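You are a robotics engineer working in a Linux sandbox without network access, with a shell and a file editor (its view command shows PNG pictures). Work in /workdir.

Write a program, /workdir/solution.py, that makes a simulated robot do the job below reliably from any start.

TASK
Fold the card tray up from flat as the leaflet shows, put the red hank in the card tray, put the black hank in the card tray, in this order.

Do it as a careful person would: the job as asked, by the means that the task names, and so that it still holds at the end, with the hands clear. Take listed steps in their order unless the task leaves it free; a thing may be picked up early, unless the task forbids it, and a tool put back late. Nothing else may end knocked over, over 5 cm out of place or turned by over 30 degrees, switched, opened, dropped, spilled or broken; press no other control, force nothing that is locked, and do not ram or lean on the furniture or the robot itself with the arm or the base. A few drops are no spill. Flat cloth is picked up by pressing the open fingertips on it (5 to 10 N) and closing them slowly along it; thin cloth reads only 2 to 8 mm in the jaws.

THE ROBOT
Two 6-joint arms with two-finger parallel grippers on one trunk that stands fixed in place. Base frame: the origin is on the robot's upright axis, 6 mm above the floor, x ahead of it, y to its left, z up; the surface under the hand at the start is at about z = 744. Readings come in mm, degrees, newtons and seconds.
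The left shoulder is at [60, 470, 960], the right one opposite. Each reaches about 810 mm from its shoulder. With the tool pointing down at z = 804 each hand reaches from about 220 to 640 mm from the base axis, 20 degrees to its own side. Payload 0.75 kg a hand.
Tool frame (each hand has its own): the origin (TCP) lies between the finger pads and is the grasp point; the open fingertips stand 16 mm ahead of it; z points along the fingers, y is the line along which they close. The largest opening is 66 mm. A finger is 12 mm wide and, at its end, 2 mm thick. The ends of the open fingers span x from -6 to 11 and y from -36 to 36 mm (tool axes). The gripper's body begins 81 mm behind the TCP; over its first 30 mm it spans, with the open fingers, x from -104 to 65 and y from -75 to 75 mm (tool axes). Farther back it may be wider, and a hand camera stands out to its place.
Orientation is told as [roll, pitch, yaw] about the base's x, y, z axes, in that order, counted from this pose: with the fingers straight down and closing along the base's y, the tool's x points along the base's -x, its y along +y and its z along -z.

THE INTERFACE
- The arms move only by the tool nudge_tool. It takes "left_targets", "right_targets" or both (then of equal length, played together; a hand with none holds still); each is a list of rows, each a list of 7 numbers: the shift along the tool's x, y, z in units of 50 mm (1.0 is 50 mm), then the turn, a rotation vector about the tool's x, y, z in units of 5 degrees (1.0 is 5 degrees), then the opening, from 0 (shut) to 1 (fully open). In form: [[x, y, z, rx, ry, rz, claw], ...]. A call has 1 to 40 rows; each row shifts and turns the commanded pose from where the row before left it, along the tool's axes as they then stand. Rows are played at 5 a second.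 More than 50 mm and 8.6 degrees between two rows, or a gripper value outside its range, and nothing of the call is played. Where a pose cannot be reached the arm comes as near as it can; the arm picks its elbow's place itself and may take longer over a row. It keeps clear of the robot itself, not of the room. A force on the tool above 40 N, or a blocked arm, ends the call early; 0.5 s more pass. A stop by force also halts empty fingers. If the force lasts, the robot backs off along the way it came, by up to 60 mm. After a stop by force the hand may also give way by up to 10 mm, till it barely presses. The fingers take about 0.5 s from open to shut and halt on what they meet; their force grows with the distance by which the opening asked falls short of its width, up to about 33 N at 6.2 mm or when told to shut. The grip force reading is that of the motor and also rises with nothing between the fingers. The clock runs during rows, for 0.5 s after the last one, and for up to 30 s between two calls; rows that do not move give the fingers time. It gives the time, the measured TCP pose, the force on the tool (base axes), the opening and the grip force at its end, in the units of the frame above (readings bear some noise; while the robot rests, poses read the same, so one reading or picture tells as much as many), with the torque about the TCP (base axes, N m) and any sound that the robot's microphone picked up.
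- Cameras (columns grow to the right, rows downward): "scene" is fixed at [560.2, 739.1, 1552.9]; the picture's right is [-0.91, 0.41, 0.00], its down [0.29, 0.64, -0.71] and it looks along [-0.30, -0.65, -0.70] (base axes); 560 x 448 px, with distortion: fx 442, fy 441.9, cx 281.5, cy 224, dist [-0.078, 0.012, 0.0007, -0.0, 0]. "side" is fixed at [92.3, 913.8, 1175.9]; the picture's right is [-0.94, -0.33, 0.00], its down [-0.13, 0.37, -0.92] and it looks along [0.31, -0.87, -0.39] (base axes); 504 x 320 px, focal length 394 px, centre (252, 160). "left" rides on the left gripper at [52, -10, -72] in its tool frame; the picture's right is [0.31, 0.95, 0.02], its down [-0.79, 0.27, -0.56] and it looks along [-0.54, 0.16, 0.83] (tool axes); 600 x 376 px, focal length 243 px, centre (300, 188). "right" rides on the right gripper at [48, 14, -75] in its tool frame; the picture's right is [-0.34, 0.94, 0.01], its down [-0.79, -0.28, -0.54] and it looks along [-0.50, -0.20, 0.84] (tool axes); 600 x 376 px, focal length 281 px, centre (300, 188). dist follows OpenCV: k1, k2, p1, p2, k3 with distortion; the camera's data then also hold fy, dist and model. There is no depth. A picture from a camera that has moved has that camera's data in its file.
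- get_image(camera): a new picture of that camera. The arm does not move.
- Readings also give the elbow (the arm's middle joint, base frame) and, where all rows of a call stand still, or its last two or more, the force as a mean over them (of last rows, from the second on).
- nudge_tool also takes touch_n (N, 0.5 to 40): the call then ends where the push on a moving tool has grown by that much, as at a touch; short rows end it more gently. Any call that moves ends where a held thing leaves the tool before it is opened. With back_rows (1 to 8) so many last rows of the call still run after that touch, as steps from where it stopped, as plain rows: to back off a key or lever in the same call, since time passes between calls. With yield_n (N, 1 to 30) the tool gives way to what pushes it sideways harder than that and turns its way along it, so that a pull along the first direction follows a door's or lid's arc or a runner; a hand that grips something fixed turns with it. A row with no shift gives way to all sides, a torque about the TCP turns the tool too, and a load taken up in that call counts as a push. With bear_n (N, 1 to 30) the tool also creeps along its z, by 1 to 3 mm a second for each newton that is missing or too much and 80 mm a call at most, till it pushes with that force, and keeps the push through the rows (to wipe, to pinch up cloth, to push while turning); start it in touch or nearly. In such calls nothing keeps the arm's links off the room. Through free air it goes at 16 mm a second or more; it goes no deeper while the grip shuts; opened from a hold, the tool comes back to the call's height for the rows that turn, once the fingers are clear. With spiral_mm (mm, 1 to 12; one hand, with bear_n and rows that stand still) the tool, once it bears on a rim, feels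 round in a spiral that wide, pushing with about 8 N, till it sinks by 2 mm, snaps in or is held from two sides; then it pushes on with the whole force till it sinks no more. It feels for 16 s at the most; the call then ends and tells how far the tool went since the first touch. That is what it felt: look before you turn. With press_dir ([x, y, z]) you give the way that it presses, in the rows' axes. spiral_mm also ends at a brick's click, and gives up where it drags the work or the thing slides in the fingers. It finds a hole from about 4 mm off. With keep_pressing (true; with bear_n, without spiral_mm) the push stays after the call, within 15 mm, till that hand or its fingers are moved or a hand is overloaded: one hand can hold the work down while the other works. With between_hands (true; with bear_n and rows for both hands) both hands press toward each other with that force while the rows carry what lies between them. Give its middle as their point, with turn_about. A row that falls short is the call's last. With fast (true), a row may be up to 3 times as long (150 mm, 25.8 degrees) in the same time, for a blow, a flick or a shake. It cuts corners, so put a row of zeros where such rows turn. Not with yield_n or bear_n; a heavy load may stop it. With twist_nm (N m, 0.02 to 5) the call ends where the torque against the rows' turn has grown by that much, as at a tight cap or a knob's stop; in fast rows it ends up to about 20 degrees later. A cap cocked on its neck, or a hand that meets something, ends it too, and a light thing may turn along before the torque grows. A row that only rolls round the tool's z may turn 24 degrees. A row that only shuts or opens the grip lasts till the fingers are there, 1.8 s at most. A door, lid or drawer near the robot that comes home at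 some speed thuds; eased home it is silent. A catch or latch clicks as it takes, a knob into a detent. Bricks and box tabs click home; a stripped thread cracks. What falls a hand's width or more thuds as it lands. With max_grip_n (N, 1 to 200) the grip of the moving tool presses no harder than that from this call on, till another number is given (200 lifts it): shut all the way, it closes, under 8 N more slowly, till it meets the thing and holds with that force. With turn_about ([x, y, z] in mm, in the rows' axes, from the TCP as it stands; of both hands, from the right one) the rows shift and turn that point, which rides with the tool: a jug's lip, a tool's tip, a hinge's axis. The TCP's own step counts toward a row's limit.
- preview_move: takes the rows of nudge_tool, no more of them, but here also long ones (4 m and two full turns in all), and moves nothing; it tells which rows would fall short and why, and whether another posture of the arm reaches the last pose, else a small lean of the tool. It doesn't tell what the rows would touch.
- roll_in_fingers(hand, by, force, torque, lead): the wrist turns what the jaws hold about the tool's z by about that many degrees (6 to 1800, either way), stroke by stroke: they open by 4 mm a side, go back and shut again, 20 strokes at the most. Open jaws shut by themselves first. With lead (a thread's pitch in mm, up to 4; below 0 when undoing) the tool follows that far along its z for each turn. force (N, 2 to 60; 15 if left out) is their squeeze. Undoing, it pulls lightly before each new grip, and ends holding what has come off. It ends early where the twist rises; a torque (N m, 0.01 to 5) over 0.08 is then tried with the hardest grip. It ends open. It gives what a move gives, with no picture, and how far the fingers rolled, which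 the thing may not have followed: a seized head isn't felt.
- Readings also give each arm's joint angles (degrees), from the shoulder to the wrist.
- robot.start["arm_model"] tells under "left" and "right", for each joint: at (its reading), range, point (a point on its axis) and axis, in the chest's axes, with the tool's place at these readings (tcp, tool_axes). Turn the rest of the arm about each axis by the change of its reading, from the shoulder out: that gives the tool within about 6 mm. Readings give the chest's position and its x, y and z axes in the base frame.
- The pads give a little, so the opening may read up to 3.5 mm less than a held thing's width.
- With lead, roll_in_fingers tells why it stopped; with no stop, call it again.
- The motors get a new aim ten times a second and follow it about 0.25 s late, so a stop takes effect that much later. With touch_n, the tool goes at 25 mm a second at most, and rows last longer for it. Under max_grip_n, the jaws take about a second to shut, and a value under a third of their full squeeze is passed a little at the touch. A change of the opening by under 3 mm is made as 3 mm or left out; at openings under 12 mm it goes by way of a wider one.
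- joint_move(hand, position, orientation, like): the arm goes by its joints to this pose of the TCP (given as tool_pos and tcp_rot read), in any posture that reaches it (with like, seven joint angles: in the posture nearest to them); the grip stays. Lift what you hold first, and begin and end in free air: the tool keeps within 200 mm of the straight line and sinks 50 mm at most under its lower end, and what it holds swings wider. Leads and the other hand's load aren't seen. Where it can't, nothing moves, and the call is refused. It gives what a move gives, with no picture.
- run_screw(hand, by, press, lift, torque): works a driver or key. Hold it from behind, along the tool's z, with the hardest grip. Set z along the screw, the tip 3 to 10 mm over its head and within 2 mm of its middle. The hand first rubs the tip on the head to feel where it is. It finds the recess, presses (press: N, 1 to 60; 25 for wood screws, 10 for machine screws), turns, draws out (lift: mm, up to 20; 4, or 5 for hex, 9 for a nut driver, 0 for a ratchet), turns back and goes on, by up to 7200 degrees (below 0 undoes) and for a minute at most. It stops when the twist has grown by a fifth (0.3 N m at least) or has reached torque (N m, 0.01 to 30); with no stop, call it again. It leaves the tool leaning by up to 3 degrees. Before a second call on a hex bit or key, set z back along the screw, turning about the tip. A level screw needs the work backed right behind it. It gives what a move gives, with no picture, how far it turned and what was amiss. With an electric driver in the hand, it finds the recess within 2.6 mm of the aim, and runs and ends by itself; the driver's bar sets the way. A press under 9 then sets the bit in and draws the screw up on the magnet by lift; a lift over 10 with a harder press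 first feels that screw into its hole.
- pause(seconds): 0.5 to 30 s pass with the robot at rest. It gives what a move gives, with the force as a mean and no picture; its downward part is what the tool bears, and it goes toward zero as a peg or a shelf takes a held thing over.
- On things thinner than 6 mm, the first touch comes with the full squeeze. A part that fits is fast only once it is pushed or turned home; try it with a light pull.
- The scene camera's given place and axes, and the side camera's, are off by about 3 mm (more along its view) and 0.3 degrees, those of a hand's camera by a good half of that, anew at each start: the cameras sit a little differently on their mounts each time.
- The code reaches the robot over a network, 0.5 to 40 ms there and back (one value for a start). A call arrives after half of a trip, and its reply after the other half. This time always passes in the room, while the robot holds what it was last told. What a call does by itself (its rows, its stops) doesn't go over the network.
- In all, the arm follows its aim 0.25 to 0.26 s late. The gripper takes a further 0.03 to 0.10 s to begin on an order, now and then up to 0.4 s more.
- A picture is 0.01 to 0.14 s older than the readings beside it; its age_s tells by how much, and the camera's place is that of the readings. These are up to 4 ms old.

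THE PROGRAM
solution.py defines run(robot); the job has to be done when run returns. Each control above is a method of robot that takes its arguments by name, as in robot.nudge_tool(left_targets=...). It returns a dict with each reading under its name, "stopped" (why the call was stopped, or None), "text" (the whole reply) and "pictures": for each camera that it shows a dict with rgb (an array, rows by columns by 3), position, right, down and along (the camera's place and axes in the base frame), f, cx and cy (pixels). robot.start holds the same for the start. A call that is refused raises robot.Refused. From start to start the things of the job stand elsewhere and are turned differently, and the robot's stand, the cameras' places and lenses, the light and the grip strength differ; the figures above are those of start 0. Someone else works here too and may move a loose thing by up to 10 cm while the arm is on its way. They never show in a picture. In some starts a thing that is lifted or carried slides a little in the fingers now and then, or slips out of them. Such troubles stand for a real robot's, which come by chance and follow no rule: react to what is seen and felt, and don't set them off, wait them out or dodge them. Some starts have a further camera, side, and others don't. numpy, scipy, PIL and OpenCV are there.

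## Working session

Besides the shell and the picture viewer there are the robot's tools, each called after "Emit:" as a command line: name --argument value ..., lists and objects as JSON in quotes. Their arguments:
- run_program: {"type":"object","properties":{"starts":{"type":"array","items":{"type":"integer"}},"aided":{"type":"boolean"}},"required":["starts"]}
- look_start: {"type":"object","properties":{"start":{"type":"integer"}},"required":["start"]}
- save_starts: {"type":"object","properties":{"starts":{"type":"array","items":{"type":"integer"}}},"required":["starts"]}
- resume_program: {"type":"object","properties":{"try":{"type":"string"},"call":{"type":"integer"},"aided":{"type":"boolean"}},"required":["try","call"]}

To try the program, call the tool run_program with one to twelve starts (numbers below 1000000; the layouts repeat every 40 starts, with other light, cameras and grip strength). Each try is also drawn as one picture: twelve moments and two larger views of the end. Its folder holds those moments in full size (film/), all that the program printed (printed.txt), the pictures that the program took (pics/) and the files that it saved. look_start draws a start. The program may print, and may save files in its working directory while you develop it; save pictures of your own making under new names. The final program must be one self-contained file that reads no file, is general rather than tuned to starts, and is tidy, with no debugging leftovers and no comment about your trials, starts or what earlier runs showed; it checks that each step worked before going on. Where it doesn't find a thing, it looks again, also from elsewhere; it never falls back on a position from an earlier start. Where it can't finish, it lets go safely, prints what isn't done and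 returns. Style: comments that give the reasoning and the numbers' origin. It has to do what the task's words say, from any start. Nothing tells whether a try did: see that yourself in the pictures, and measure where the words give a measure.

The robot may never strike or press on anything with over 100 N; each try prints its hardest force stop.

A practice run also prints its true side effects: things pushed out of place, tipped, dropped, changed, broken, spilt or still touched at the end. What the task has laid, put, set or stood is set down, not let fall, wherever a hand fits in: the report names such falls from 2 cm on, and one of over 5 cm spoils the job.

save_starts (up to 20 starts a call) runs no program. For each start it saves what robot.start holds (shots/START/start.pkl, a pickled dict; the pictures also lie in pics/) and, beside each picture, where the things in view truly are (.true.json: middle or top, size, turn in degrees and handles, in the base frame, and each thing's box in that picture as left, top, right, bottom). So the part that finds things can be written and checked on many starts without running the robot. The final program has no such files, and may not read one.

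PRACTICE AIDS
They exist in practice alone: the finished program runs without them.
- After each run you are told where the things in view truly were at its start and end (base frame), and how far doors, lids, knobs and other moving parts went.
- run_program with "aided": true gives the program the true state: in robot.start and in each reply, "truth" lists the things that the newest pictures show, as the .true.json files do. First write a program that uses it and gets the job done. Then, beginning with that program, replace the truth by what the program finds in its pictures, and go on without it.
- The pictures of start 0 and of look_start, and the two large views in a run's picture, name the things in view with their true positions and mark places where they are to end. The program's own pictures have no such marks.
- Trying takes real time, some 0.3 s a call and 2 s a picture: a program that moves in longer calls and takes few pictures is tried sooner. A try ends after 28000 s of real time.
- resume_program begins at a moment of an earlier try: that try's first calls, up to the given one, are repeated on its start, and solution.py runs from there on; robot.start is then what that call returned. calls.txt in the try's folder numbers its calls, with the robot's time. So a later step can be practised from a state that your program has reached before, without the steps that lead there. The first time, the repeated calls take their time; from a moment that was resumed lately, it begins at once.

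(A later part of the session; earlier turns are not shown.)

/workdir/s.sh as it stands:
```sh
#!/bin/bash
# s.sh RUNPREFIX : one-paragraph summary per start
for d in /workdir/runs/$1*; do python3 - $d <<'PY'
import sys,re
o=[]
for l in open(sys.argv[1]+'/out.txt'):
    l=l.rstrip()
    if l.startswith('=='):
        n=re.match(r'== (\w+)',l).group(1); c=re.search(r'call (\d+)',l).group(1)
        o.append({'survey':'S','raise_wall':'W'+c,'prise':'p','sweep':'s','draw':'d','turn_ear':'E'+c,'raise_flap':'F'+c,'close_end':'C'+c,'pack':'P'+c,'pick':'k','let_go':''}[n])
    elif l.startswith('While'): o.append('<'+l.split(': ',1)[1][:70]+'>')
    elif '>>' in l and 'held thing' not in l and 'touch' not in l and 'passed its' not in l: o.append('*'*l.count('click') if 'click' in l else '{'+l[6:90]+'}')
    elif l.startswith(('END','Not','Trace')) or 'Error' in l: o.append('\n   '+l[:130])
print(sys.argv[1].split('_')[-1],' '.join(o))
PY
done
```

Emit:
run_program --starts '[169,170,171,174,175,179,185,186,195,124]' --aided true

```text
start 169: the program ran to its end; ended at 910 s after 622 calls; force stops 0; side effects: none; picture: runs/059_start169/film.png
truly, at the start (base frame, mm): card tray middle [413.0, -55.0, 758.0], turned -87.0 degrees; red hank middle [595.0, 248.0, 770.0], turned -11.0 degrees; card tray inside top [417.0, -55.0, 760.0], turned -87.0 degrees; black hank middle [355.0, -402.0, 770.0], turned -67.0 degrees; card tray left front ear middle [302.0, 89.0, 758.0], turned to 0.0 degrees (shut 90.0, open 0.0); card tray left outer wall middle [405.0, 91.0, 758.0], turned to 0.0 degrees (shut 90.0, open 0.0); card tray left wall top middle [404.0, 121.0, 758.0], turned to 0.0 degrees (shut 90.0, open 0.0); card tray front wall middle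 [308.0, -60.0, 758.0], turned to 0.0 degrees (shut 90.0, open 0.0); card tray left inner wall middle [402.0, 151.0, 758.0], turned to 0.0 degrees (shut 90.0, open 0.0); card tray right inner wall middle [423.0, -261.0, 758.0], turned to 0.0 degrees (shut 90.0, open 0.0); card tray right wall top middle [422.0, -231.0, 758.0], turned to 0.0 degrees (shut 90.0, open 0.0); card tray right outer wall middle [420.0, -201.0, 758.0], turned to 0.0 degrees (shut 90.0, open 0.0); card tray left back ear middle [509.0, 100.0, 758.0], turned to 0.0 degrees (shut 90.0, open 0.0); card tray right back ear middle [524.0, -199.0, 758.0], turned to 0.0 degrees (shut 90.0, open 0.0); card tray back wall middle [518.0, -50.0, 758.0], turned to 0.0 degrees (shut 90.0, open 0.0); card tray right front ear middle [317.0, -210.0, 758.0], turned to 0.0 degrees (shut 90.0, open 0.0)
truly, at the end (base frame, mm): card tray middle [390.0, 0.0, 758.0], turned -88.0 degrees; red hank middle [426.0, 5.0, 773.0], turned -85.0 degrees; card tray inside top [394.0, 0.0, 760.0], turned -88.0 degrees; black hank middle [353.0, -6.0, 773.0], turned 94.0 degrees; card tray right wall top middle [393.0, -115.0, 813.0], turned to 83.7 degrees (shut 90.0, open 0.0); card tray left wall top middle [386.0, 115.0, 813.0], turned to 83.5 degrees (shut 90.0, open 0.0); card tray right outer wall middle [393.0, -118.0, 786.0], turned to 89.5 degrees (shut 90.0, open 0.0); card tray left outer wall middle [386.0, 119.0, 786.0], turned to 89.5 degrees (shut 90.0, open 0.0); card tray right inner wall middle [393.0, -111.0, 787.0], turned to 95.5 degrees (shut 90.0, open 0.0); card tray left inner wall middle [387.0, 111.0, 787.0], turned to 95.7 degrees (shut 90.0, open 0.0)
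truly, parts that move: card tray left front ear turns from 90 (shut) to 0 (open) degrees: 0 at the start, -24.5 to 141.3 on the way, 89.6 at the end; card tray left outer wall turns from 90 (shut) to 0 (open) degrees: 0 at the start, 0 to 90.5 on the way, 89.5 at the end; card tray left wall top turns from 90 (shut) to 0 (open) degrees: 0 at the start, 0 to 99.4 on the way, 83.5 at the end; card tray front wall turns from 90 (shut) to 0 (open) degrees: 0 at the start, 0 to 147.2 on the way, 89.3 at the end; card tray left inner wall turns from 90 (shut) to 0 (open) degrees: 0 at the start, 0 to 109.3 on the way, 95.7 at the end; card tray right inner wall turns from 90 (shut) to 0 (open) degrees: 0 at the start, 0 to 110.2 on the way, 95.5 at the end; card tray right wall top turns from 90 (shut) to 0 (open) degrees: 0 at the start, 0 to 99.8 on the way, 83.7 at the end; card tray right outer wall turns from 90 (shut) to 0 (open) degrees: 0 at the start, 0 to 90.8 on the way, 89.5 at the end

start 170: the program ran to its end; ended at 865 s after 565 calls; force stops 0; side effects: none; picture: runs/059_start170/film.png
truly, at the start (base frame, mm): card tray middle [447.0, -6.0, 745.0], turned -78.0 degrees; red hank middle [530.0, 353.0, 756.0], turned 87.0 degrees; card tray inside top [452.0, -5.0, 746.0], turned -78.0 degrees; black hank middle [355.0, -337.0, 756.0], turned 92.0 degrees; card tray right front ear middle [378.0, -162.0, 745.0], turned to 0.0 degrees (shut 90.0, open 0.0); card tray front wall middle [348.0, -27.0, 745.0], turned to 0.0 degrees (shut 90.0, open 0.0); card tray left front ear middle [320.0, 108.0, 745.0], turned to 0.0 degrees (shut 90.0, open 0.0); card tray right outer wall middle [476.0, -139.0, 745.0], turned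 to 0.0 degrees (shut 90.0, open 0.0); card tray right wall top middle [483.0, -169.0, 745.0], turned to 0.0 degrees (shut 90.0, open 0.0); card tray left inner wall middle [406.0, 187.0, 745.0], turned to 0.0 degrees (shut 90.0, open 0.0); card tray left wall top middle [412.0, 157.0, 745.0], turned to 0.0 degrees (shut 90.0, open 0.0); card tray left outer wall middle [419.0, 127.0, 745.0], turned to 0.0 degrees (shut 90.0, open 0.0); card tray right inner wall middle [489.0, -199.0, 745.0], turned to 0.0 degrees (shut 90.0, open 0.0); card tray left back ear middle [517.0, 150.0, 745.0], turned to 0.0 degrees (shut 90.0, open 0.0); card tray right back ear middle [575.0, -120.0, 745.0], turned to 0.0 degrees (shut 90.0, open 0.0); card tray back wall middle [547.0, 16.0, 745.0], turned to 0.0 degrees (shut 90.0, open 0.0)
truly, at the end (base frame, mm): card tray middle [408.0, -1.0, 745.0], turned -90.0 degrees; red hank middle [443.0, 1.0, 759.0], turned -88.0 degrees; card tray inside top [412.0, -1.0, 746.0], turned -90.0 degrees; black hank middle [370.0, -4.0, 759.0], turned -87.0 degrees; card tray left wall top middle [408.0, 104.0, 801.0], turned to 83.4 degrees (shut 90.0, open 0.0); card tray left outer wall middle [408.0, 107.0, 773.0], turned to 89.5 degrees (shut 90.0, open 0.0); card tray left inner wall middle [408.0, 100.0, 774.0], turned to 95.8 degrees (shut 90.0, open 0.0); card tray front wall middle [334.0, -1.0, 773.0], turned to 89.4 degrees (shut 90.0, open 0.0); card tray right wall top middle [408.0, -106.0, 801.0], turned to 83.7 degrees (shut 90.0, open 0.0); card tray right front ear middle [367.0, -106.0, 772.0], turned to 89.6 degrees (shut 90.0, open 0.0); card tray right inner wall middle [408.0, -102.0, 774.0], turned to 95.5 degrees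 (shut 90.0, open 0.0)
truly, parts that move: card tray right front ear turns from 90 (shut) to 0 (open) degrees: 0 at the start, -12.1 to 141.5 on the way, 89.6 at the end; card tray front wall turns from 90 (shut) to 0 (open) degrees: 0 at the start, 0 to 140.5 on the way, 89.4 at the end; card tray left front ear turns from 90 (shut) to 0 (open) degrees: 0 at the start, -12.1 to 140.5 on the way, 89.6 at the end; card tray right outer wall turns from 90 (shut) to 0 (open) degrees: 0 at the start, 0 to 92.5 on the way, 89.5 at the end; card tray right wall top turns from 90 (shut) to 0 (open) degrees: 0 at the start, 0 to 98.7 on the way, 83.7 at the end; card tray left inner wall turns from 90 (shut) to 0 (open) degrees: 0 at the start, 0 to 109.6 on the way, 95.8 at the end; card tray left wall top turns from 90 (shut) to 0 (open) degrees: 0 at the start, 0 to 99.9 on the way, 83.4 at the end; card tray left outer wall turns from 90 (shut) to 0 (open) degrees: 0 at the start, 0 to 90.5 on the way, 89.5 at the end

start 171: the program ran to its end; ended at 878 s after 571 calls; force stops 0; side effects: none; picture: runs/059_start171/film.png
truly, at the start (base frame, mm): card tray middle [404.0, -43.0, 755.0], turned 85.0 degrees; red hank middle [357.0, 315.0, 765.0], turned 107.0 degrees; card tray inside top [400.0, -42.0, 756.0], turned 85.0 degrees; black hank middle [472.0, -353.0, 765.0], turned 83.0 degrees; card tray right back ear middle [312.0, 99.0, 755.0], turned to 0.0 degrees (shut 90.0, open 0.0); card tray left back ear middle [289.0, -166.0, 755.0], turned to 0.0 degrees (shut 90.0, open 0.0); card tray back wall middle [299.0, -33.0, 755.0], turned to 0.0 degrees (shut 90.0, open 0.0); card tray right outer wall middle [416.0,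 90.0, 755.0], turned to 0.0 degrees (shut 90.0, open 0.0); card tray left outer wall middle [392.0, -175.0, 755.0], turned to 0.0 degrees (shut 90.0, open 0.0); card tray right wall top middle [419.0, 123.0, 755.0], turned to 0.0 degrees (shut 90.0, open 0.0); card tray right inner wall middle [422.0, 155.0, 755.0], turned to 0.0 degrees (shut 90.0, open 0.0); card tray left wall top middle [389.0, -208.0, 755.0], turned to 0.0 degrees (shut 90.0, open 0.0); card tray left inner wall middle [386.0, -241.0, 755.0], turned to 0.0 degrees (shut 90.0, open 0.0); card tray left front ear middle [495.0, -185.0, 755.0], turned to 0.0 degrees (shut 90.0, open 0.0); card tray right front ear middle [519.0, 81.0, 755.0], turned to 0.0 degrees (shut 90.0, open 0.0); card tray front wall middle [509.0, -52.0, 755.0], turned to 0.0 degrees (shut 90.0, open 0.0)
truly, at the end (base frame, mm): card tray middle [395.0, 3.0, 755.0], turned 89.0 degrees; red hank middle [431.0, 8.0, 768.0], turned -89.0 degrees; card tray inside top [390.0, 3.0, 756.0], turned 89.0 degrees; black hank middle [358.0, 3.0, 768.0], turned -88.0 degrees; card tray right wall top middle [396.0, 103.0, 815.0], turned to 83.9 degrees (shut 90.0, open 0.0); card tray right outer wall middle [396.0, 107.0, 785.0], turned to 89.6 degrees (shut 90.0, open 0.0); card tray right inner wall middle [396.0, 99.0, 786.0], turned to 95.4 degrees (shut 90.0, open 0.0); card tray back wall middle [319.0, 5.0, 785.0], turned to 89.3 degrees (shut 90.0, open 0.0); card tray left wall top middle [393.0, -96.0, 815.0], turned to 83.1 degrees (shut 90.0, open 0.0); card tray left outer wall middle [393.0, -100.0, 785.0], turned to 89.6 degrees (shut 90.0, open 0.0); card tray left inner wall middle [393.0, -93.0, 786.0], turned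 to 96.1 degrees (shut 90.0, open 0.0)
truly, parts that move: card tray right back ear turns from 90 (shut) to 0 (open) degrees: 0 at the start, -21.1 to 141.4 on the way, 89.6 at the end; card tray left back ear turns from 90 (shut) to 0 (open) degrees: 0 at the start, -21.1 to 141.1 on the way, 89.6 at the end; card tray back wall turns from 90 (shut) to 0 (open) degrees: 0 at the start, 0 to 143.8 on the way, 89.3 at the end; card tray right outer wall turns from 90 (shut) to 0 (open) degrees: 0 at the start, 0 to 90.4 on the way, 89.6 at the end; card tray left outer wall turns from 90 (shut) to 0 (open) degrees: 0 at the start, 0 to 90.7 on the way, 89.6 at the end; card tray right wall top turns from 90 (shut) to 0 (open) degrees: 0 at the start, 0 to 98.3 on the way, 83.9 at the end; card tray right inner wall turns from 90 (shut) to 0 (open) degrees: 0 at the start, 0 to 108.7 on the way, 95.4 at the end; card tray left wall top turns from 90 (shut) to 0 (open) degrees: 0 at the start, 0 to 100.3 on the way, 83.1 at the end

start 174: the program ran to its end; ended at 873 s after 573 calls; force stops 0; side effects: none; picture: runs/059_start174/film.png
truly, at the start (base frame, mm): card tray middle [437.0, -59.0, 745.0], turned -85.0 degrees; red hank middle [348.0, 282.0, 757.0], turned -48.0 degrees; card tray inside top [441.0, -59.0, 747.0], turned -85.0 degrees; black hank middle [562.0, -503.0, 757.0], turned -120.0 degrees; card tray left front ear middle [318.0, 74.0, 745.0], turned to 0.0 degrees (shut 90.0, open 0.0); card tray left outer wall middle [423.0, 85.0, 745.0], turned to 0.0 degrees (shut 90.0, open 0.0); card tray left wall top middle [420.0, 120.0, 745.0], turned to 0.0 degrees (shut 90.0, open 0.0); card tray left inner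 wall middle [417.0, 154.0, 745.0], turned to 0.0 degrees (shut 90.0, open 0.0); card tray front wall middle [330.0, -69.0, 745.0], turned to 0.0 degrees (shut 90.0, open 0.0); card tray left back ear middle [528.0, 94.0, 745.0], turned to 0.0 degrees (shut 90.0, open 0.0); card tray right front ear middle [345.0, -213.0, 745.0], turned to 0.0 degrees (shut 90.0, open 0.0); card tray back wall middle [544.0, -49.0, 745.0], turned to 0.0 degrees (shut 90.0, open 0.0); card tray right outer wall middle [451.0, -204.0, 745.0], turned to 0.0 degrees (shut 90.0, open 0.0); card tray right wall top middle [454.0, -239.0, 745.0], turned to 0.0 degrees (shut 90.0, open 0.0); card tray right inner wall middle [457.0, -273.0, 745.0], turned to 0.0 degrees (shut 90.0, open 0.0); card tray right back ear middle [556.0, -193.0, 745.0], turned to 0.0 degrees (shut 90.0, open 0.0)
truly, at the end (base frame, mm): card tray middle [397.0, -31.0, 745.0], turned -89.0 degrees; red hank middle [432.0, -26.0, 760.0], turned -86.0 degrees; card tray inside top [401.0, -31.0, 747.0], turned -89.0 degrees; black hank middle [362.0, -34.0, 760.0], turned 94.0 degrees; card tray left wall top middle [396.0, 80.0, 809.0], turned to 83.6 degrees (shut 90.0, open 0.0); card tray right wall top middle [398.0, -141.0, 809.0], turned to 84.0 degrees (shut 90.0, open 0.0); card tray left outer wall middle [396.0, 83.0, 777.0], turned to 89.6 degrees (shut 90.0, open 0.0); card tray right outer wall middle [398.0, -145.0, 777.0], turned to 89.6 degrees (shut 90.0, open 0.0); card tray right inner wall middle [398.0, -138.0, 778.0], turned to 95.3 degrees (shut 90.0, open 0.0); card tray front wall middle [321.0, -32.0, 777.0], turned to 89.3 degrees (shut 90.0, open 0.0)
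truly, parts that move: card tray left front ear turns from 90 (shut) to 0 (open) degrees: 0 at the start, -17.9 to 141.8 on the way, 89.6 at the end; card tray left outer wall turns from 90 (shut) to 0 (open) degrees: 0 at the start, 0 to 90.4 on the way, 89.6 at the end; card tray left wall top turns from 90 (shut) to 0 (open) degrees: 0 at the start, 0 to 99.6 on the way, 83.6 at the end; card tray left inner wall turns from 90 (shut) to 0 (open) degrees: 0 at the start, 0 to 109.5 on the way, 95.7 at the end; card tray front wall turns from 90 (shut) to 0 (open) degrees: 0 at the start, 0 to 142.8 on the way, 89.3 at the end; card tray left back ear turns from 90 (shut) to 0 (open) degrees: 0 at the start, -19.8 to 138.9 on the way, 89.6 at the end; card tray right front ear turns from 90 (shut) to 0 (open) degrees: 0 at the start, -17.9 to 141.4 on the way, 89.6 at the end; card tray back wall turns from 90 (shut) to 0 (open) degrees: 0 at the start, 0 to 143.6 on the way, 89.3 at the end

start 175: the program ran to its end; ended at 1067 s after 705 calls; force stops 0; side effects: none; picture: runs/059_start175/film.png
truly, at the start (base frame, mm): card tray middle [398.0, -43.0, 752.0], turned -81.0 degrees; red hank middle [393.0, 325.0, 762.0], turned -71.0 degrees; card tray inside top [403.0, -42.0, 754.0], turned -81.0 degrees; black hank middle [413.0, -367.0, 762.0], turned 161.0 degrees; card tray left outer wall middle [375.0, 105.0, 752.0], turned to 0.0 degrees (shut 90.0, open 0.0); card tray left wall top middle [370.0, 138.0, 752.0], turned to 0.0 degrees (shut 90.0, open 0.0); card tray left front ear middle [269.0, 90.0, 752.0], turned to 0.0 degrees (shut 90.0, open 0.0); card tray left inner wall middle [365.0, 171.0, 752.0], turned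 to 0.0 degrees (shut 90.0, open 0.0); card tray right front ear middle [316.0, -208.0, 752.0], turned to 0.0 degrees (shut 90.0, open 0.0); card tray right wall top middle [427.0, -223.0, 752.0], turned to 0.0 degrees (shut 90.0, open 0.0); card tray left back ear middle [481.0, 123.0, 752.0], turned to 0.0 degrees (shut 90.0, open 0.0); card tray right outer wall middle [422.0, -190.0, 752.0], turned to 0.0 degrees (shut 90.0, open 0.0); card tray right inner wall middle [432.0, -256.0, 752.0], turned to 0.0 degrees (shut 90.0, open 0.0); card tray front wall middle [291.0, -59.0, 752.0], turned to 0.0 degrees (shut 90.0, open 0.0); card tray back wall middle [506.0, -26.0, 752.0], turned to 0.0 degrees (shut 90.0, open 0.0); card tray right back ear middle [528.0, -175.0, 752.0], turned to 0.0 degrees (shut 90.0, open 0.0)
truly, at the end (base frame, mm): card tray middle [402.0, 14.0, 752.0], turned -89.0 degrees; red hank middle [436.0, 22.0, 765.0], turned 93.0 degrees; card tray inside top [407.0, 14.0, 754.0], turned -89.0 degrees; black hank middle [369.0, 22.0, 765.0], turned 94.0 degrees; card tray left wall top middle [400.0, 130.0, 813.0], turned to 83.7 degrees (shut 90.0, open 0.0); card tray right wall top middle [405.0, -102.0, 813.0], turned to 83.2 degrees (shut 90.0, open 0.0); card tray left outer wall middle [400.0, 134.0, 782.0], turned to 89.6 degrees (shut 90.0, open 0.0); card tray left inner wall middle [400.0, 126.0, 783.0], turned to 95.5 degrees (shut 90.0, open 0.0); card tray right outer wall middle [405.0, -105.0, 782.0], turned to 89.6 degrees (shut 90.0, open 0.0); card tray right inner wall middle [405.0, -98.0, 783.0], turned to 96.0 degrees (shut 90.0, open 0.0)
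truly, parts that move: card tray left outer wall turns from 90 (shut) to 0 (open) degrees: 0 at the start, 0 to 90.4 on the way, 89.6 at the end; card tray left wall top turns from 90 (shut) to 0 (open) degrees: 0 at the start, 0 to 99.1 on the way, 83.7 at the end; card tray left front ear turns from 90 (shut) to 0 (open) degrees: 0 at the start, -21.7 to 140.5 on the way, 89.6 at the end; card tray left inner wall turns from 90 (shut) to 0 (open) degrees: 0 at the start, 0 to 109.5 on the way, 95.5 at the end; card tray right front ear turns from 90 (shut) to 0 (open) degrees: 0 at the start, -21.7 to 141.4 on the way, 89.6 at the end; card tray right wall top turns from 90 (shut) to 0 (open) degrees: 0 at the start, 0 to 99.6 on the way, 83.2 at the end; card tray left back ear turns from 90 (shut) to 0 (open) degrees: 0 at the start, -19.3 to 138.4 on the way, 89.6 at the end; card tray right outer wall turns from 90 (shut) to 0 (open) degrees: 0 at the start, 0 to 91.2 on the way, 89.6 at the end

start 179: the program ran to its end; ended at 892 s after 528 calls; force stops 0; side effects: none; picture: runs/059_start179/film.png
truly, at the start (base frame, mm): card tray middle [354.0, -109.0, 749.0], turned -82.0 degrees; red hank middle [493.0, 261.0, 760.0], turned -161.0 degrees; card tray inside top [359.0, -109.0, 750.0], turned -82.0 degrees; black hank middle [389.0, -458.0, 760.0], turned -116.0 degrees; card tray right inner wall middle [382.0, -296.0, 749.0], turned to 0.0 degrees (shut 90.0, open 0.0); card tray right back ear middle [476.0, -223.0, 749.0], turned to 0.0 degrees (shut 90.0, open 0.0); card tray right wall top middle [378.0, -266.0, 749.0], turned to 0.0 degrees (shut 90.0, open 0.0); card tray right outer wall middle [373.0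, -235.0, 749.0], turned to 0.0 degrees (shut 90.0, open 0.0); card tray left wall top middle [331.0, 47.0, 749.0], turned to 0.0 degrees (shut 90.0, open 0.0); card tray left inner wall middle [327.0, 77.0, 749.0], turned to 0.0 degrees (shut 90.0, open 0.0); card tray left outer wall middle [336.0, 16.0, 749.0], turned to 0.0 degrees (shut 90.0, open 0.0); card tray left front ear middle [233.0, 4.0, 749.0], turned to 0.0 degrees (shut 90.0, open 0.0); card tray right front ear middle [271.0, -254.0, 749.0], turned to 0.0 degrees (shut 90.0, open 0.0); card tray back wall middle [458.0, -94.0, 749.0], turned to 0.0 degrees (shut 90.0, open 0.0); leaflet middle [677.0, -90.0, 880.0], turned -72.0 degrees; card tray left back ear middle [437.0, 35.0, 749.0], turned to 0.0 degrees (shut 90.0, open 0.0)
truly, at the end (base frame, mm): card tray middle [354.0, -71.0, 749.0], turned -86.0 degrees; red hank middle [391.0, -66.0, 763.0], turned 97.0 degrees; card tray inside top [358.0, -71.0, 750.0], turned -86.0 degrees; black hank middle [318.0, -77.0, 763.0], turned 96.0 degrees; card tray right wall top middle [361.0, -167.0, 804.0], turned to 83.7 degrees (shut 90.0, open 0.0); card tray right front ear middle [318.0, -170.0, 775.0], turned to 89.6 degrees (shut 90.0, open 0.0); card tray right outer wall middle [361.0, -171.0, 777.0], turned to 89.5 degrees (shut 90.0, open 0.0); card tray right inner wall middle [360.0, -163.0, 777.0], turned to 95.5 degrees (shut 90.0, open 0.0); card tray right back ear middle [403.0, -164.0, 775.0], turned to 89.6 degrees (shut 90.0, open 0.0); card tray front wall middle [276.0, -77.0, 776.0], turned to 89.3 degrees (shut 90.0, open 0.0)
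truly, parts that move: card tray right inner wall turns from 90 (shut) to 0 (open) degrees: 0 at the start, 0 to 110.1 on the way, 95.5 at the end; card tray right back ear turns from 90 (shut) to 0 (open) degrees: 0 at the start, -18.7 to 140.2 on the way, 89.6 at the end; card tray right wall top turns from 90 (shut) to 0 (open) degrees: 0 at the start, 0 to 98.3 on the way, 83.7 at the end; card tray right outer wall turns from 90 (shut) to 0 (open) degrees: 0 at the start, 0 to 91.2 on the way, 89.5 at the end; card tray left wall top turns from 90 (shut) to 0 (open) degrees: 0 at the start, 0 to 99.3 on the way, 83.6 at the end; card tray left inner wall turns from 90 (shut) to 0 (open) degrees: 0 at the start, 0 to 108.7 on the way, 95.7 at the end; card tray left outer wall turns from 90 (shut) to 0 (open) degrees: 0 at the start, 0 to 90.5 on the way, 89.5 at the end; card tray left front ear turns from 90 (shut) to 0 (open) degrees: 0 at the start, -25.8 to 141.1 on the way, 89.6 at the end

start 185: the program ran to its end; ended at 846 s after 498 calls; force stops 0; side effects: none; picture: runs/059_start185/film.png
truly, at the start (base frame, mm): card tray middle [431.0, -123.0, 759.0], turned 110.0 degrees; red hank middle [357.0, 357.0, 769.0], turned -146.0 degrees; card tray inside top [427.0, -124.0, 760.0], turned 110.0 degrees; black hank middle [325.0, -425.0, 769.0], turned -31.0 degrees; card tray right inner wall middle [364.0, 59.0, 759.0], turned to 0.0 degrees (shut 90.0, open 0.0); card tray right wall top middle [375.0, 29.0, 759.0], turned to 0.0 degrees (shut 90.0, open 0.0); card tray right outer wall middle [386.0, -1.0, 759.0], turned to 0.0 degrees (shut 90.0, open 0.0); card tray right back ear middle [291.0, -35.0,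 759.0], turned to 0.0 degrees (shut 90.0, open 0.0); card tray right front ear middle [480.0, 36.0, 759.0], turned to 0.0 degrees (shut 90.0, open 0.0); card tray back wall middle [335.0, -159.0, 759.0], turned to 0.0 degrees (shut 90.0, open 0.0); card tray left back ear middle [382.0, -281.0, 759.0], turned to 0.0 degrees (shut 90.0, open 0.0); card tray front wall middle [527.0, -87.0, 759.0], turned to 0.0 degrees (shut 90.0, open 0.0); card tray left outer wall middle [477.0, -245.0, 759.0], turned to 0.0 degrees (shut 90.0, open 0.0); card tray left wall top middle [488.0, -275.0, 759.0], turned to 0.0 degrees (shut 90.0, open 0.0); card tray left inner wall middle [499.0, -305.0, 759.0], turned to 0.0 degrees (shut 90.0, open 0.0); card tray left front ear middle [572.0, -211.0, 759.0], turned to 0.0 degrees (shut 90.0, open 0.0)
truly, at the end (base frame, mm): card tray middle [375.0, -52.0, 759.0], turned 95.0 degrees; red hank middle [414.0, -47.0, 772.0], turned 96.0 degrees; card tray inside top [371.0, -52.0, 760.0], turned 95.0 degrees; black hank middle [339.0, -52.0, 772.0], turned -83.0 degrees; card tray left wall top middle [384.0, -150.0, 816.0], turned to 84.1 degrees (shut 90.0, open 0.0); card tray left back ear middle [344.0, -154.0, 787.0], turned to 89.6 degrees (shut 90.0, open 0.0); card tray left outer wall middle [385.0, -153.0, 788.0], turned to 89.5 degrees (shut 90.0, open 0.0); card tray left inner wall middle [384.0, -146.0, 789.0], turned to 95.2 degrees (shut 90.0, open 0.0); card tray left front ear middle [425.0, -146.0, 787.0], turned to 89.6 degrees (shut 90.0, open 0.0); card tray right wall top middle [366.0, 46.0, 816.0], turned to 83.1 degrees (shut 90.0, open 0.0); card tray back wall middle [302.0, -59.0, 788.0], turned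 to 89.3 degrees (shut 90.0, open 0.0)
truly, parts that move: card tray right inner wall turns from 90 (shut) to 0 (open) degrees: 0 at the start, 0 to 109.5 on the way, 96.1 at the end; card tray right wall top turns from 90 (shut) to 0 (open) degrees: 0 at the start, 0 to 99.2 on the way, 83.1 at the end; card tray right outer wall turns from 90 (shut) to 0 (open) degrees: 0 at the start, 0 to 90.5 on the way, 89.5 at the end; card tray right back ear turns from 90 (shut) to 0 (open) degrees: 0 at the start, -18.2 to 140.1 on the way, 89.6 at the end; card tray right front ear turns from 90 (shut) to 0 (open) degrees: 0 at the start, -21 to 139.6 on the way, 89.6 at the end; card tray back wall turns from 90 (shut) to 0 (open) degrees: 0 at the start, 0 to 142.7 on the way, 89.3 at the end; card tray left back ear turns from 90 (shut) to 0 (open) degrees: 0 at the start, -18.2 to 141.1 on the way, 89.6 at the end; card tray front wall turns from 90 (shut) to 0 (open) degrees: 0 at the start, 0 to 143.8 on the way, 89.3 at the end

start 186: the program ran to its end; ended at 938 s after 564 calls; force stops 1, the hardest at 40 N; side effects: none; picture: runs/059_start186/film.png
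truly, at the start (base frame, mm): card tray middle [422.0, -76.0, 754.0], turned -63.0 degrees; red hank middle [533.0, 211.0, 764.0], turned 83.0 degrees; card tray inside top [425.0, -74.0, 756.0], turned -63.0 degrees; black hank middle [361.0, -522.0, 764.0], turned -158.0 degrees; card tray right front ear middle [394.0, -242.0, 754.0], turned to 0.0 degrees (shut 90.0, open 0.0); card tray left front ear middle [272.0, -1.0, 754.0], turned to 0.0 degrees (shut 90.0, open 0.0); card tray left wall top middle [347.0, 71.0, 754.0], turned to 0.0 degrees (shut 90.0, open 0.0); card tray left inner wall middle [333.0, 98.0, 754.0], turned to 0.0 degrees (shut 90.0, open 0.0); card tray front wall middle [332.0, -122.0, 754.0], turned to 0.0 degrees (shut 90.0, open 0.0); card tray left outer wall middle [361.0, 43.0, 754.0], turned to 0.0 degrees (shut 90.0, open 0.0); card tray right outer wall middle [482.0, -195.0, 754.0], turned to 0.0 degrees (shut 90.0, open 0.0); card tray right wall top middle [496.0, -223.0, 754.0], turned to 0.0 degrees (shut 90.0, open 0.0); card tray right inner wall middle [510.0, -250.0, 754.0], turned to 0.0 degrees (shut 90.0, open 0.0); card tray left back ear middle [450.0, 90.0, 754.0], turned to 0.0 degrees (shut 90.0, open 0.0); card tray right back ear middle [572.0, -152.0, 754.0], turned to 0.0 degrees (shut 90.0, open 0.0); card tray back wall middle [512.0, -31.0, 754.0], turned to 0.0 degrees (shut 90.0, open 0.0)
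truly, at the end (base frame, mm): card tray middle [356.0, -24.0, 754.0], turned -88.0 degrees; red hank middle [392.0, -18.0, 767.0], turned -86.0 degrees; card tray inside top [360.0, -24.0, 756.0], turned -88.0 degrees; black hank middle [317.0, -27.0, 767.0], turned 96.0 degrees; card tray right wall top middle [360.0, -127.0, 810.0], turned to 83.4 degrees (shut 90.0, open 0.0); card tray right front ear middle [319.0, -128.0, 781.0], turned to 89.6 degrees (shut 90.0, open 0.0); card tray right outer wall middle [360.0, -130.0, 782.0], turned to 89.5 degrees (shut 90.0, open 0.0); card tray right inner wall middle [360.0, -123.0, 783.0], turned to 95.8 degrees (shut 90.0, open 0.0); card tray right back ear middle [400.0, -125.0, 781.0], turned to 89.6 degrees (shut 90.0, open 0.0); card tray left wall top middle [352.0, 79.0, 810.0], turned to 83.4 degrees (shut 90.0, open 0.0); card tray left back ear middle [392.0, 80.0, 781.0], turned to 89.6 degrees (shut 90.0, open 0.0); card tray left outer wall middle [352.0, 82.0, 782.0], turned to 89.5 degrees (shut 90.0, open 0.0); card tray left inner wall middle [352.0, 75.0, 783.0], turned to 95.8 degrees (shut 90.0, open 0.0); card tray left front ear middle [311.0, 77.0, 781.0], turned to 89.6 degrees (shut 90.0, open 0.0)
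truly, parts that move: card tray right front ear turns from 90 (shut) to 0 (open) degrees: 0 at the start, -17.7 to 140.1 on the way, 89.6 at the end; card tray left front ear turns from 90 (shut) to 0 (open) degrees: 0 at the start, -17.7 to 140.4 on the way, 89.6 at the end; card tray left wall top turns from 90 (shut) to 0 (open) degrees: 0 at the start, 0 to 98.8 on the way, 83.4 at the end; card tray left inner wall turns from 90 (shut) to 0 (open) degrees: 0 at the start, 0 to 109.6 on the way, 95.8 at the end; card tray front wall turns from 90 (shut) to 0 (open) degrees: 0 at the start, 0 to 142.6 on the way, 89.4 at the end; card tray left outer wall turns from 90 (shut) to 0 (open) degrees: 0 at the start, -0.1 to 90.5 on the way, 89.5 at the end; card tray right outer wall turns from 90 (shut) to 0 (open) degrees: 0 at the start, 0 to 92.4 on the way, 89.5 at the end; card tray right wall top turns from 90 (shut) to 0 (open) degrees: 0 at the start, 0 to 99 on the way, 83.4 at the end

start 195: the program ran to its end; ended at 884 s after 527 calls; force stops 0; side effects: none; picture: runs/059_start195/film.png
truly, at the start (base frame, mm): card tray middle [401.0, -117.0, 743.0], turned -79.0 degrees; red hank middle [325.0, 247.0, 754.0], turned -111.0 degrees; card tray inside top [406.0, -116.0, 745.0], turned -79.0 degrees; black hank middle [347.0, -461.0, 754.0], turned 120.0 degrees; card tray left inner wall middle [361.0, 82.0, 743.0], turned to 0.0 degrees (shut 90.0, open 0.0); card tray left wall top middle [368.0, 50.0, 743.0], turned to 0.0 degrees (shut 90.0, open 0.0); card tray left outer wall middle [374.0, 18.0, 743.0], turned to 0.0 degrees (shut 90.0, open 0.0); card tray left front ear middle [270.0, -1.0, 743.0],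 turned to 0.0 degrees (shut 90.0, open 0.0); card tray left back ear middle [477.0, 41.0, 743.0], turned to 0.0 degrees (shut 90.0, open 0.0); card tray front wall middle [297.0, -138.0, 743.0], turned to 0.0 degrees (shut 90.0, open 0.0); card tray right front ear middle [326.0, -275.0, 743.0], turned to 0.0 degrees (shut 90.0, open 0.0); card tray back wall middle [506.0, -96.0, 743.0], turned to 0.0 degrees (shut 90.0, open 0.0); card tray right wall top middle [435.0, -284.0, 743.0], turned to 0.0 degrees (shut 90.0, open 0.0); card tray right outer wall middle [429.0, -252.0, 743.0], turned to 0.0 degrees (shut 90.0, open 0.0); card tray right inner wall middle [441.0, -315.0, 743.0], turned to 0.0 degrees (shut 90.0, open 0.0); card tray right back ear middle [532.0, -233.0, 743.0], turned to 0.0 degrees (shut 90.0, open 0.0)
truly, at the end (base frame, mm): card tray middle [369.0, -57.0, 743.0], turned -88.0 degrees; red hank middle [402.0, -50.0, 757.0], turned 94.0 degrees; card tray inside top [373.0, -57.0, 745.0], turned -88.0 degrees; black hank middle [332.0, -60.0, 757.0], turned -84.0 degrees; card tray right wall top middle [373.0, -162.0, 802.0], turned to 80.4 degrees (shut 90.0, open 0.0); card tray right front ear middle [330.0, -164.0, 772.0], turned to 89.6 degrees (shut 90.0, open 0.0); card tray right outer wall middle [373.0, -166.0, 773.0], turned to 89.6 degrees (shut 90.0, open 0.0); card tray right inner wall middle [373.0, -158.0, 774.0], turned to 98.8 degrees (shut 90.0, open 0.0); card tray right back ear middle [416.0, -160.0, 772.0], turned to 89.6 degrees (shut 90.0, open 0.0)
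truly, parts that move: card tray left inner wall turns from 90 (shut) to 0 (open) degrees: 0 at the start, 0 to 110.4 on the way, 95.9 at the end; card tray left wall top turns from 90 (shut) to 0 (open) degrees: 0 at the start, 0 to 98.1 on the way, 83.4 at the end; card tray left outer wall turns from 90 (shut) to 0 (open) degrees: 0 at the start, 0 to 90.5 on the way, 89.5 at the end; card tray left front ear turns from 90 (shut) to 0 (open) degrees: 0 at the start, -16.5 to 140.7 on the way, 89.6 at the end; card tray left back ear turns from 90 (shut) to 0 (open) degrees: 0 at the start, -6.6 to 138.8 on the way, 89.6 at the end; card tray front wall turns from 90 (shut) to 0 (open) degrees: 0 at the start, 0 to 142.2 on the way, 89.3 at the end; card tray right front ear turns from 90 (shut) to 0 (open) degrees: 0 at the start, -16.5 to 140.8 on the way, 89.6 at the end; card tray back wall turns from 90 (shut) to 0 (open) degrees: 0 at the start, 0 to 138 on the way, 89.3 at the end

start 124: the program ran to its end; ended at 884 s after 523 calls; force stops 0; side effects: none; picture: runs/059_start124/film.png
truly, at the start (base frame, mm): card tray middle [372.0, -37.0, 742.0], turned -105.0 degrees; red hank middle [441.0, 274.0, 753.0], turned 44.0 degrees; card tray inside top [376.0, -38.0, 743.0], turned -105.0 degrees; black hank middle [445.0, -446.0, 753.0], turned 144.0 degrees; card tray left outer wall middle [407.0, 94.0, 742.0], turned to 0.0 degrees (shut 90.0, open 0.0); card tray left front ear middle [302.0, 122.0, 742.0], turned to 0.0 degrees (shut 90.0, open 0.0); card tray left wall top middle [415.0, 128.0, 742.0], turned to 0.0 degrees (shut 90.0, open 0.0); card tray left inner wall middle [424.0, 161.0, 742.0], turned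 to 0.0 degrees (shut 90.0, open 0.0); card tray front wall middle [266.0, -9.0, 742.0], turned to 0.0 degrees (shut 90.0, open 0.0); card tray left back ear middle [511.0, 67.0, 742.0], turned to 0.0 degrees (shut 90.0, open 0.0); card tray right outer wall middle [337.0, -169.0, 742.0], turned to 0.0 degrees (shut 90.0, open 0.0); card tray right wall top middle [329.0, -202.0, 742.0], turned to 0.0 degrees (shut 90.0, open 0.0); card tray right back ear middle [442.0, -196.0, 742.0], turned to 0.0 degrees (shut 90.0, open 0.0); card tray right inner wall middle [320.0, -235.0, 742.0], turned to 0.0 degrees (shut 90.0, open 0.0); card tray back wall middle [478.0, -65.0, 742.0], turned to 0.0 degrees (shut 90.0, open 0.0); card tray right front ear middle [233.0, -141.0, 742.0], turned to 0.0 degrees (shut 90.0, open 0.0)
truly, at the end (base frame, mm): card tray middle [388.0, -31.0, 742.0], turned -95.0 degrees; red hank middle [427.0, -34.0, 756.0], turned -93.0 degrees; card tray inside top [393.0, -32.0, 743.0], turned -95.0 degrees; black hank middle [354.0, -32.0, 756.0], turned -92.0 degrees; card tray right wall top middle [380.0, -132.0, 805.0], turned to 83.3 degrees (shut 90.0, open 0.0); card tray right front ear middle [337.0, -128.0, 772.0], turned to 89.6 degrees (shut 90.0, open 0.0); card tray right outer wall middle [380.0, -135.0, 773.0], turned to 89.6 degrees (shut 90.0, open 0.0); card tray right inner wall middle [380.0, -128.0, 774.0], turned to 96.0 degrees (shut 90.0, open 0.0); card tray right back ear middle [423.0, -136.0, 772.0], turned to 89.6 degrees (shut 90.0, open 0.0); card tray left wall top middle [397.0, 70.0, 805.0], turned to 83.5 degrees (shut 90.0, open 0.0); card tray left front ear middle [354.0, 73.0, 772.0], turned to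 89.6 degrees (shut 90.0, open 0.0); card tray left outer wall middle [397.0, 73.0, 773.0], turned to 89.6 degrees (shut 90.0, open 0.0)
truly, parts that move: card tray left outer wall turns from 90 (shut) to 0 (open) degrees: 0 at the start, 0 to 90.4 on the way, 89.6 at the end; card tray left front ear turns from 90 (shut) to 0 (open) degrees: 0 at the start, -19 to 141 on the way, 89.6 at the end; card tray left wall top turns from 90 (shut) to 0 (open) degrees: 0 at the start, 0 to 98.2 on the way, 83.5 at the end; card tray left inner wall turns from 90 (shut) to 0 (open) degrees: 0 at the start, 0 to 109.9 on the way, 95.8 at the end; card tray front wall turns from 90 (shut) to 0 (open) degrees: 0 at the start, 0 to 143.2 on the way, 89.3 at the end; card tray left back ear turns from 90 (shut) to 0 (open) degrees: 0 at the start, -17.6 to 140 on the way, 89.6 at the end; card tray right outer wall turns from 90 (shut) to 0 (open) degrees: 0 at the start, -0.1 to 91.1 on the way, 89.6 at the end; card tray right wall top turns from 90 (shut) to 0 (open) degrees: 0 at the start, -0.5 to 98.6 on the way, 83.3 at the end
```

```bash
cd /workdir && bash s.sh 059 | head -150; wc -l src/*.py
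```

```text
start124 S W29 p p s W111 p p s E199 d d <the tray has moved>  E234 E254 E267 E289 F302 F323 C343 ** C412 ** P462 k P492 k 
   END call 523 t=884 real=1092 F89 B89 lf90 lb90 rf90 rb90 Lo90 Lt84 Li96 Ro90 Rt83 Ri96 |388,-31 y-5
start169 S W31 p p p p s W161 d p p p s E276 d <the tray is not held down>  E299 E322 E337 E362 F377 F400 C422 ** C499 ** P554 k P588 k 
   END call 622 t=910 real=1123 F89 B89 lf90 lb90 rf90 rb90 Lo90 Lt84 Li96 Ro90 Rt84 Ri96 |390,0 y2
start170 S W31 p s W101 d p p p s E216 E240 E255 E280 F295 d <the long wall is not between the fingers>  F315 F337 C359 ** C434 ** P491 k P528 k 
   END call 565 t=865 real=1039 F89 B89 lf90 lb90 rf90 rb90 Lo90 Lt83 Li96 Ro90 Rt84 Ri96 |408,-1 y0
start171 S W31 d <the tray has moved>  W47 p p s W139 d p p s E240 E265 E280 E305 F320 F343 C365 ** C442 ** P497 k P534 k 
   END call 571 t=878 real=1086 F89 B89 lf90 lb90 rf90 rb90 Lo90 Lt83 Li96 Ro90 Rt84 Ri95 |395,3 y-1
start174 S W31 p p s W123 d p p s E224 E249 E264 E289 F304 d <the long wall is not between the fingers>  F324 F346 C368 ** C443 ** P501 k P536 k 
   END call 573 t=873 real=1071 F89 B89 lf90 lb90 rf90 rb90 Lo90 Lt84 Li96 Ro90 Rt84 Ri95 |397,-31 y1
start175 S W31 p p p s W143 p p p s E251 E275 E290 d <the tray has moved>  E308 E331 F346 F369 d C405 C486 C534 ** C578 ** P634 k P669 k 
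   END call 705 t=1066 real=1324 F89 B89 lf90 lb90 rf90 rb90 Lo90 Lt84 Li96 Ro90 Rt83 Ri96 |402,14 y1
start179 S W29 d <the tray has moved>  W51 p p s W127 d p p s E224 d E257 E270 E292 F305 F326 C346 ** C416 ** P469 k P498 k 
   END call 528 t=892 real=1092 F89 B89 lf90 lb90 rf90 rb90 Lo90 Lt84 Li96 Ro90 Rt84 Ri96 |354,-71 y4
start185 S W29 p p s W111 d p p s E203 E224 E237 E259 F272 F293 C313 ** C384 ** P440 k P468 k 
   END call 498 t=846 real=992 F89 B89 lf90 lb90 rf90 rb90 Lo90 Lt84 Li95 Ro90 Rt83 Ri96 |375,-52 y5
start186 S W29 p p s W114 d p p p s E222 E243 E256 d <the tray has moved>  E280 E300 F313 F334 C354 ** C428 <stopped in row 1 (right hand): the force on the tool passed its limit >  C470 ** P505 k P534 k 
   END call 564 t=938 real=1124 F89 B89 lf90 lb90 rf90 rb90 Lo90 Lt83 Li96 Ro90 Rt83 Ri96 |356,-24 y2
start195 S W29 d <the tray has moved>  W51 p p s W135 d p p s E226 E248 E261 E283 F296 F317 C337 ** C411 ** P466 k P496 k 
   END call 527 t=884 real=1069 F89 B89 lf90 lb90 rf90 rb90 Lo90 Lt83 Li96 Ro90 Rt80 Ri99 |369,-57 y2
  117 src/a_base.py
   77 src/b_model.py
  267 src/c_vision.py
  208 src/d_motion.py
  153 src/e_look.py
  136 src/f_poses.py
  107 src/g_plan.py
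  310 src/h_fold.py
  140 src/i_pack.py
 1515 total
```

```bash
cd /workdir && cat mk.py && cat src/a_base.py
```

```text
"""python mk.py [stop=STEP] [from=RUN:CALL] [x=dev/file.py] [final]"""
import sys,glob,pickle
o=dict(a.split('=') if '=' in a else (a,1) for a in sys.argv[1:])
s=''.join(open(f).read() for f in sorted(glob.glob('/workdir/src/*.py')))
if 'final' not in o:
    snap,n=None,0
    if 'from' in o:
        r,n=o['from'].split(':'); n=int(n); snap=pickle.load(open(f'/workdir/runs/{r}/snaps.pkl','rb'))[n]
    s+=f"\nN0={n}; STOP={o.get('stop')!r}; SNAP={snap!r}\n"+open('/workdir/dev/trace.py').read()
    if 'x' in o: s+=open(o['x']).read()
compile(s,'s','exec'); open('/workdir/solution.py','w').write(s)
import re
from collections import Counter
from contextlib import suppress

import cv2
import numpy as np
from scipy.ndimage import map_coordinates
from scipy.spatial.transform import Rotation


class Failed(Exception):
    """A step could not be done."""


# ---------------------------------------------------------------- geometry (mm, degrees)

def vec(*a):
    return np.array(a, float)


def unit(v):
    return v / np.maximum(np.linalg.norm(v, axis=-1, keepdims=True), 1e-9)


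def sin(a):
    return np.sin(np.radians(a))


def cos(a):
    return np.cos(np.radians(a))


def rot_x(a):
    c, s = cos(a), sin(a)
    return np.array([[1, 0, 0], [0, c, -s], [0, s, c]])


def rot_y(a):
    c, s = cos(a), sin(a)
    return np.array([[c, 0, s], [0, 1, 0], [-s, 0, c]])


def rot_z(a):
    c, s = cos(a), sin(a)
    return np.array([[c, -s, 0], [s, c, 0], [0, 0, 1]])


def rot(turn):
    return cv2.Rodrigues(np.radians(turn))[0]


def turn_of(R):
    return Rotation.from_matrix(R).as_rotvec(degrees=True)


UP = vec(0, 0, 1)
DOWNWARD = np.diag([-1.0, 1, -1])  # the tool's axes at roll = pitch = yaw = 0


# ---------------------------------------------------------------- the arms

SIDE = {'left': 1, 'right': -1}
HAND_AT = {1: 'left', -1: 'right'}
# Link lengths as robot.start["arm_model"] gives them; the upper arm is cranked.
UPPER_ARM, FOREARM, HAND = vec(59.55, 0, 300), 300.0, 199.74
FLANGE = np.array([[0, 0, 1.0], [0, 1, 0], [-1, 0, 0]])
JOINT_MIN, JOINT_MAX = vec(-175, -104, 2, -175, -105, -175), vec(175, 70, 178, 175, 126, 175)
# Corners around the finger on the tool's +y side when shut (tool axes), from its camera's pictures.
FINGER = np.array([(x, y, z) for xs, thick, z in (((-3, 10), 4, 17), ((-28, 32), 31, -54), ((-28, 22), 31, -75))
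                   for x in xs for y in (0, thick)])
PLATFORM_FRONT, PLATFORM_TOP = 175, 833  # the plate that carries the arms


def shoulder(hand):
    return vec(60, 470 * SIDE[hand], 960)


def forward(hand, q):
    """The tool's place and axes at joint angles q. The left arm's rolls count mirrored."""
    m = -SIDE[hand]
    upper = rot_z(m * q[0]) @ rot_y(q[1])
    fore = upper @ rot_y(q[2] - 90)
    last = fore @ rot_x(m * q[3]) @ rot_y(q[4]) @ rot_x(m * q[5])
    return shoulder(hand) + upper @ UPPER_ARM + fore[:, 0] * FOREARM + last[:, 0] * HAND, last @ FLANGE


def inverse(hand, p, R):
    """The joint angles, elbow up, for a tool pose or a stack of them, and how many mm of reach are to spare."""
    m = -SIDE[hand]
    d = p - R[..., 2] * HAND - shoulder(hand)
    span, upper = np.linalg.norm(d, axis=-1), np.linalg.norm(UPPER_ARM)
    yaw, rise = np.degrees([np.arctan2(d[..., 1], d[..., 0]), np.arcsin(d[..., 2] / span)])
    at_shoulder, at_wrist = (np.degrees(np.arccos(np.clip((a * a + span ** 2 - b * b) / (2 * a * span), -1, 1)))
                             for a, b in ((upper, FOREARM), (FOREARM, upper)))
    lift = 90 - rise - at_shoulder - np.degrees(np.arctan2(UPPER_ARM[0], UPPER_ARM[2]))
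    pitch = at_wrist - rise
    M = Rotation.from_euler('ZY', np.stack([yaw, pitch], -1), degrees=True).inv().as_matrix() @ R @ FLANGE.T
    roll, bend, spin = np.degrees([np.arctan2(M[..., 1, 0], -M[..., 2, 0]), np.arccos(np.clip(M[..., 0, 0], -1, 1)),
                                   np.arctan2(M[..., 0, 1], M[..., 0, 2])])
    return np.stack([m * yaw, lift, pitch - lift + 90, m * roll, bend, m * spin], -1), upper + FOREARM - span


def to_spare(hand, p, R):
    """How far a pose is from the arm's limits, in mm; a degree of a joint's range counts as 2 mm."""
    q, reach = inverse(hand, p, R)
    return np.minimum(reach, 2 * np.minimum(q - JOINT_MIN, JOINT_MAX - q).min(-1))


def read_pose(reply, hand):
    R = Rotation.from_euler('xyz', reply[hand + '_tcp_rot'], degrees=True).as_matrix()
    return np.array(reply[hand + '_tool_pos'], float), R @ DOWNWARD


def read_joints(reply, hand):
    return np.delete(np.array(reply[hand + '_joint angles'], float), 2)  # the third is always 0
```

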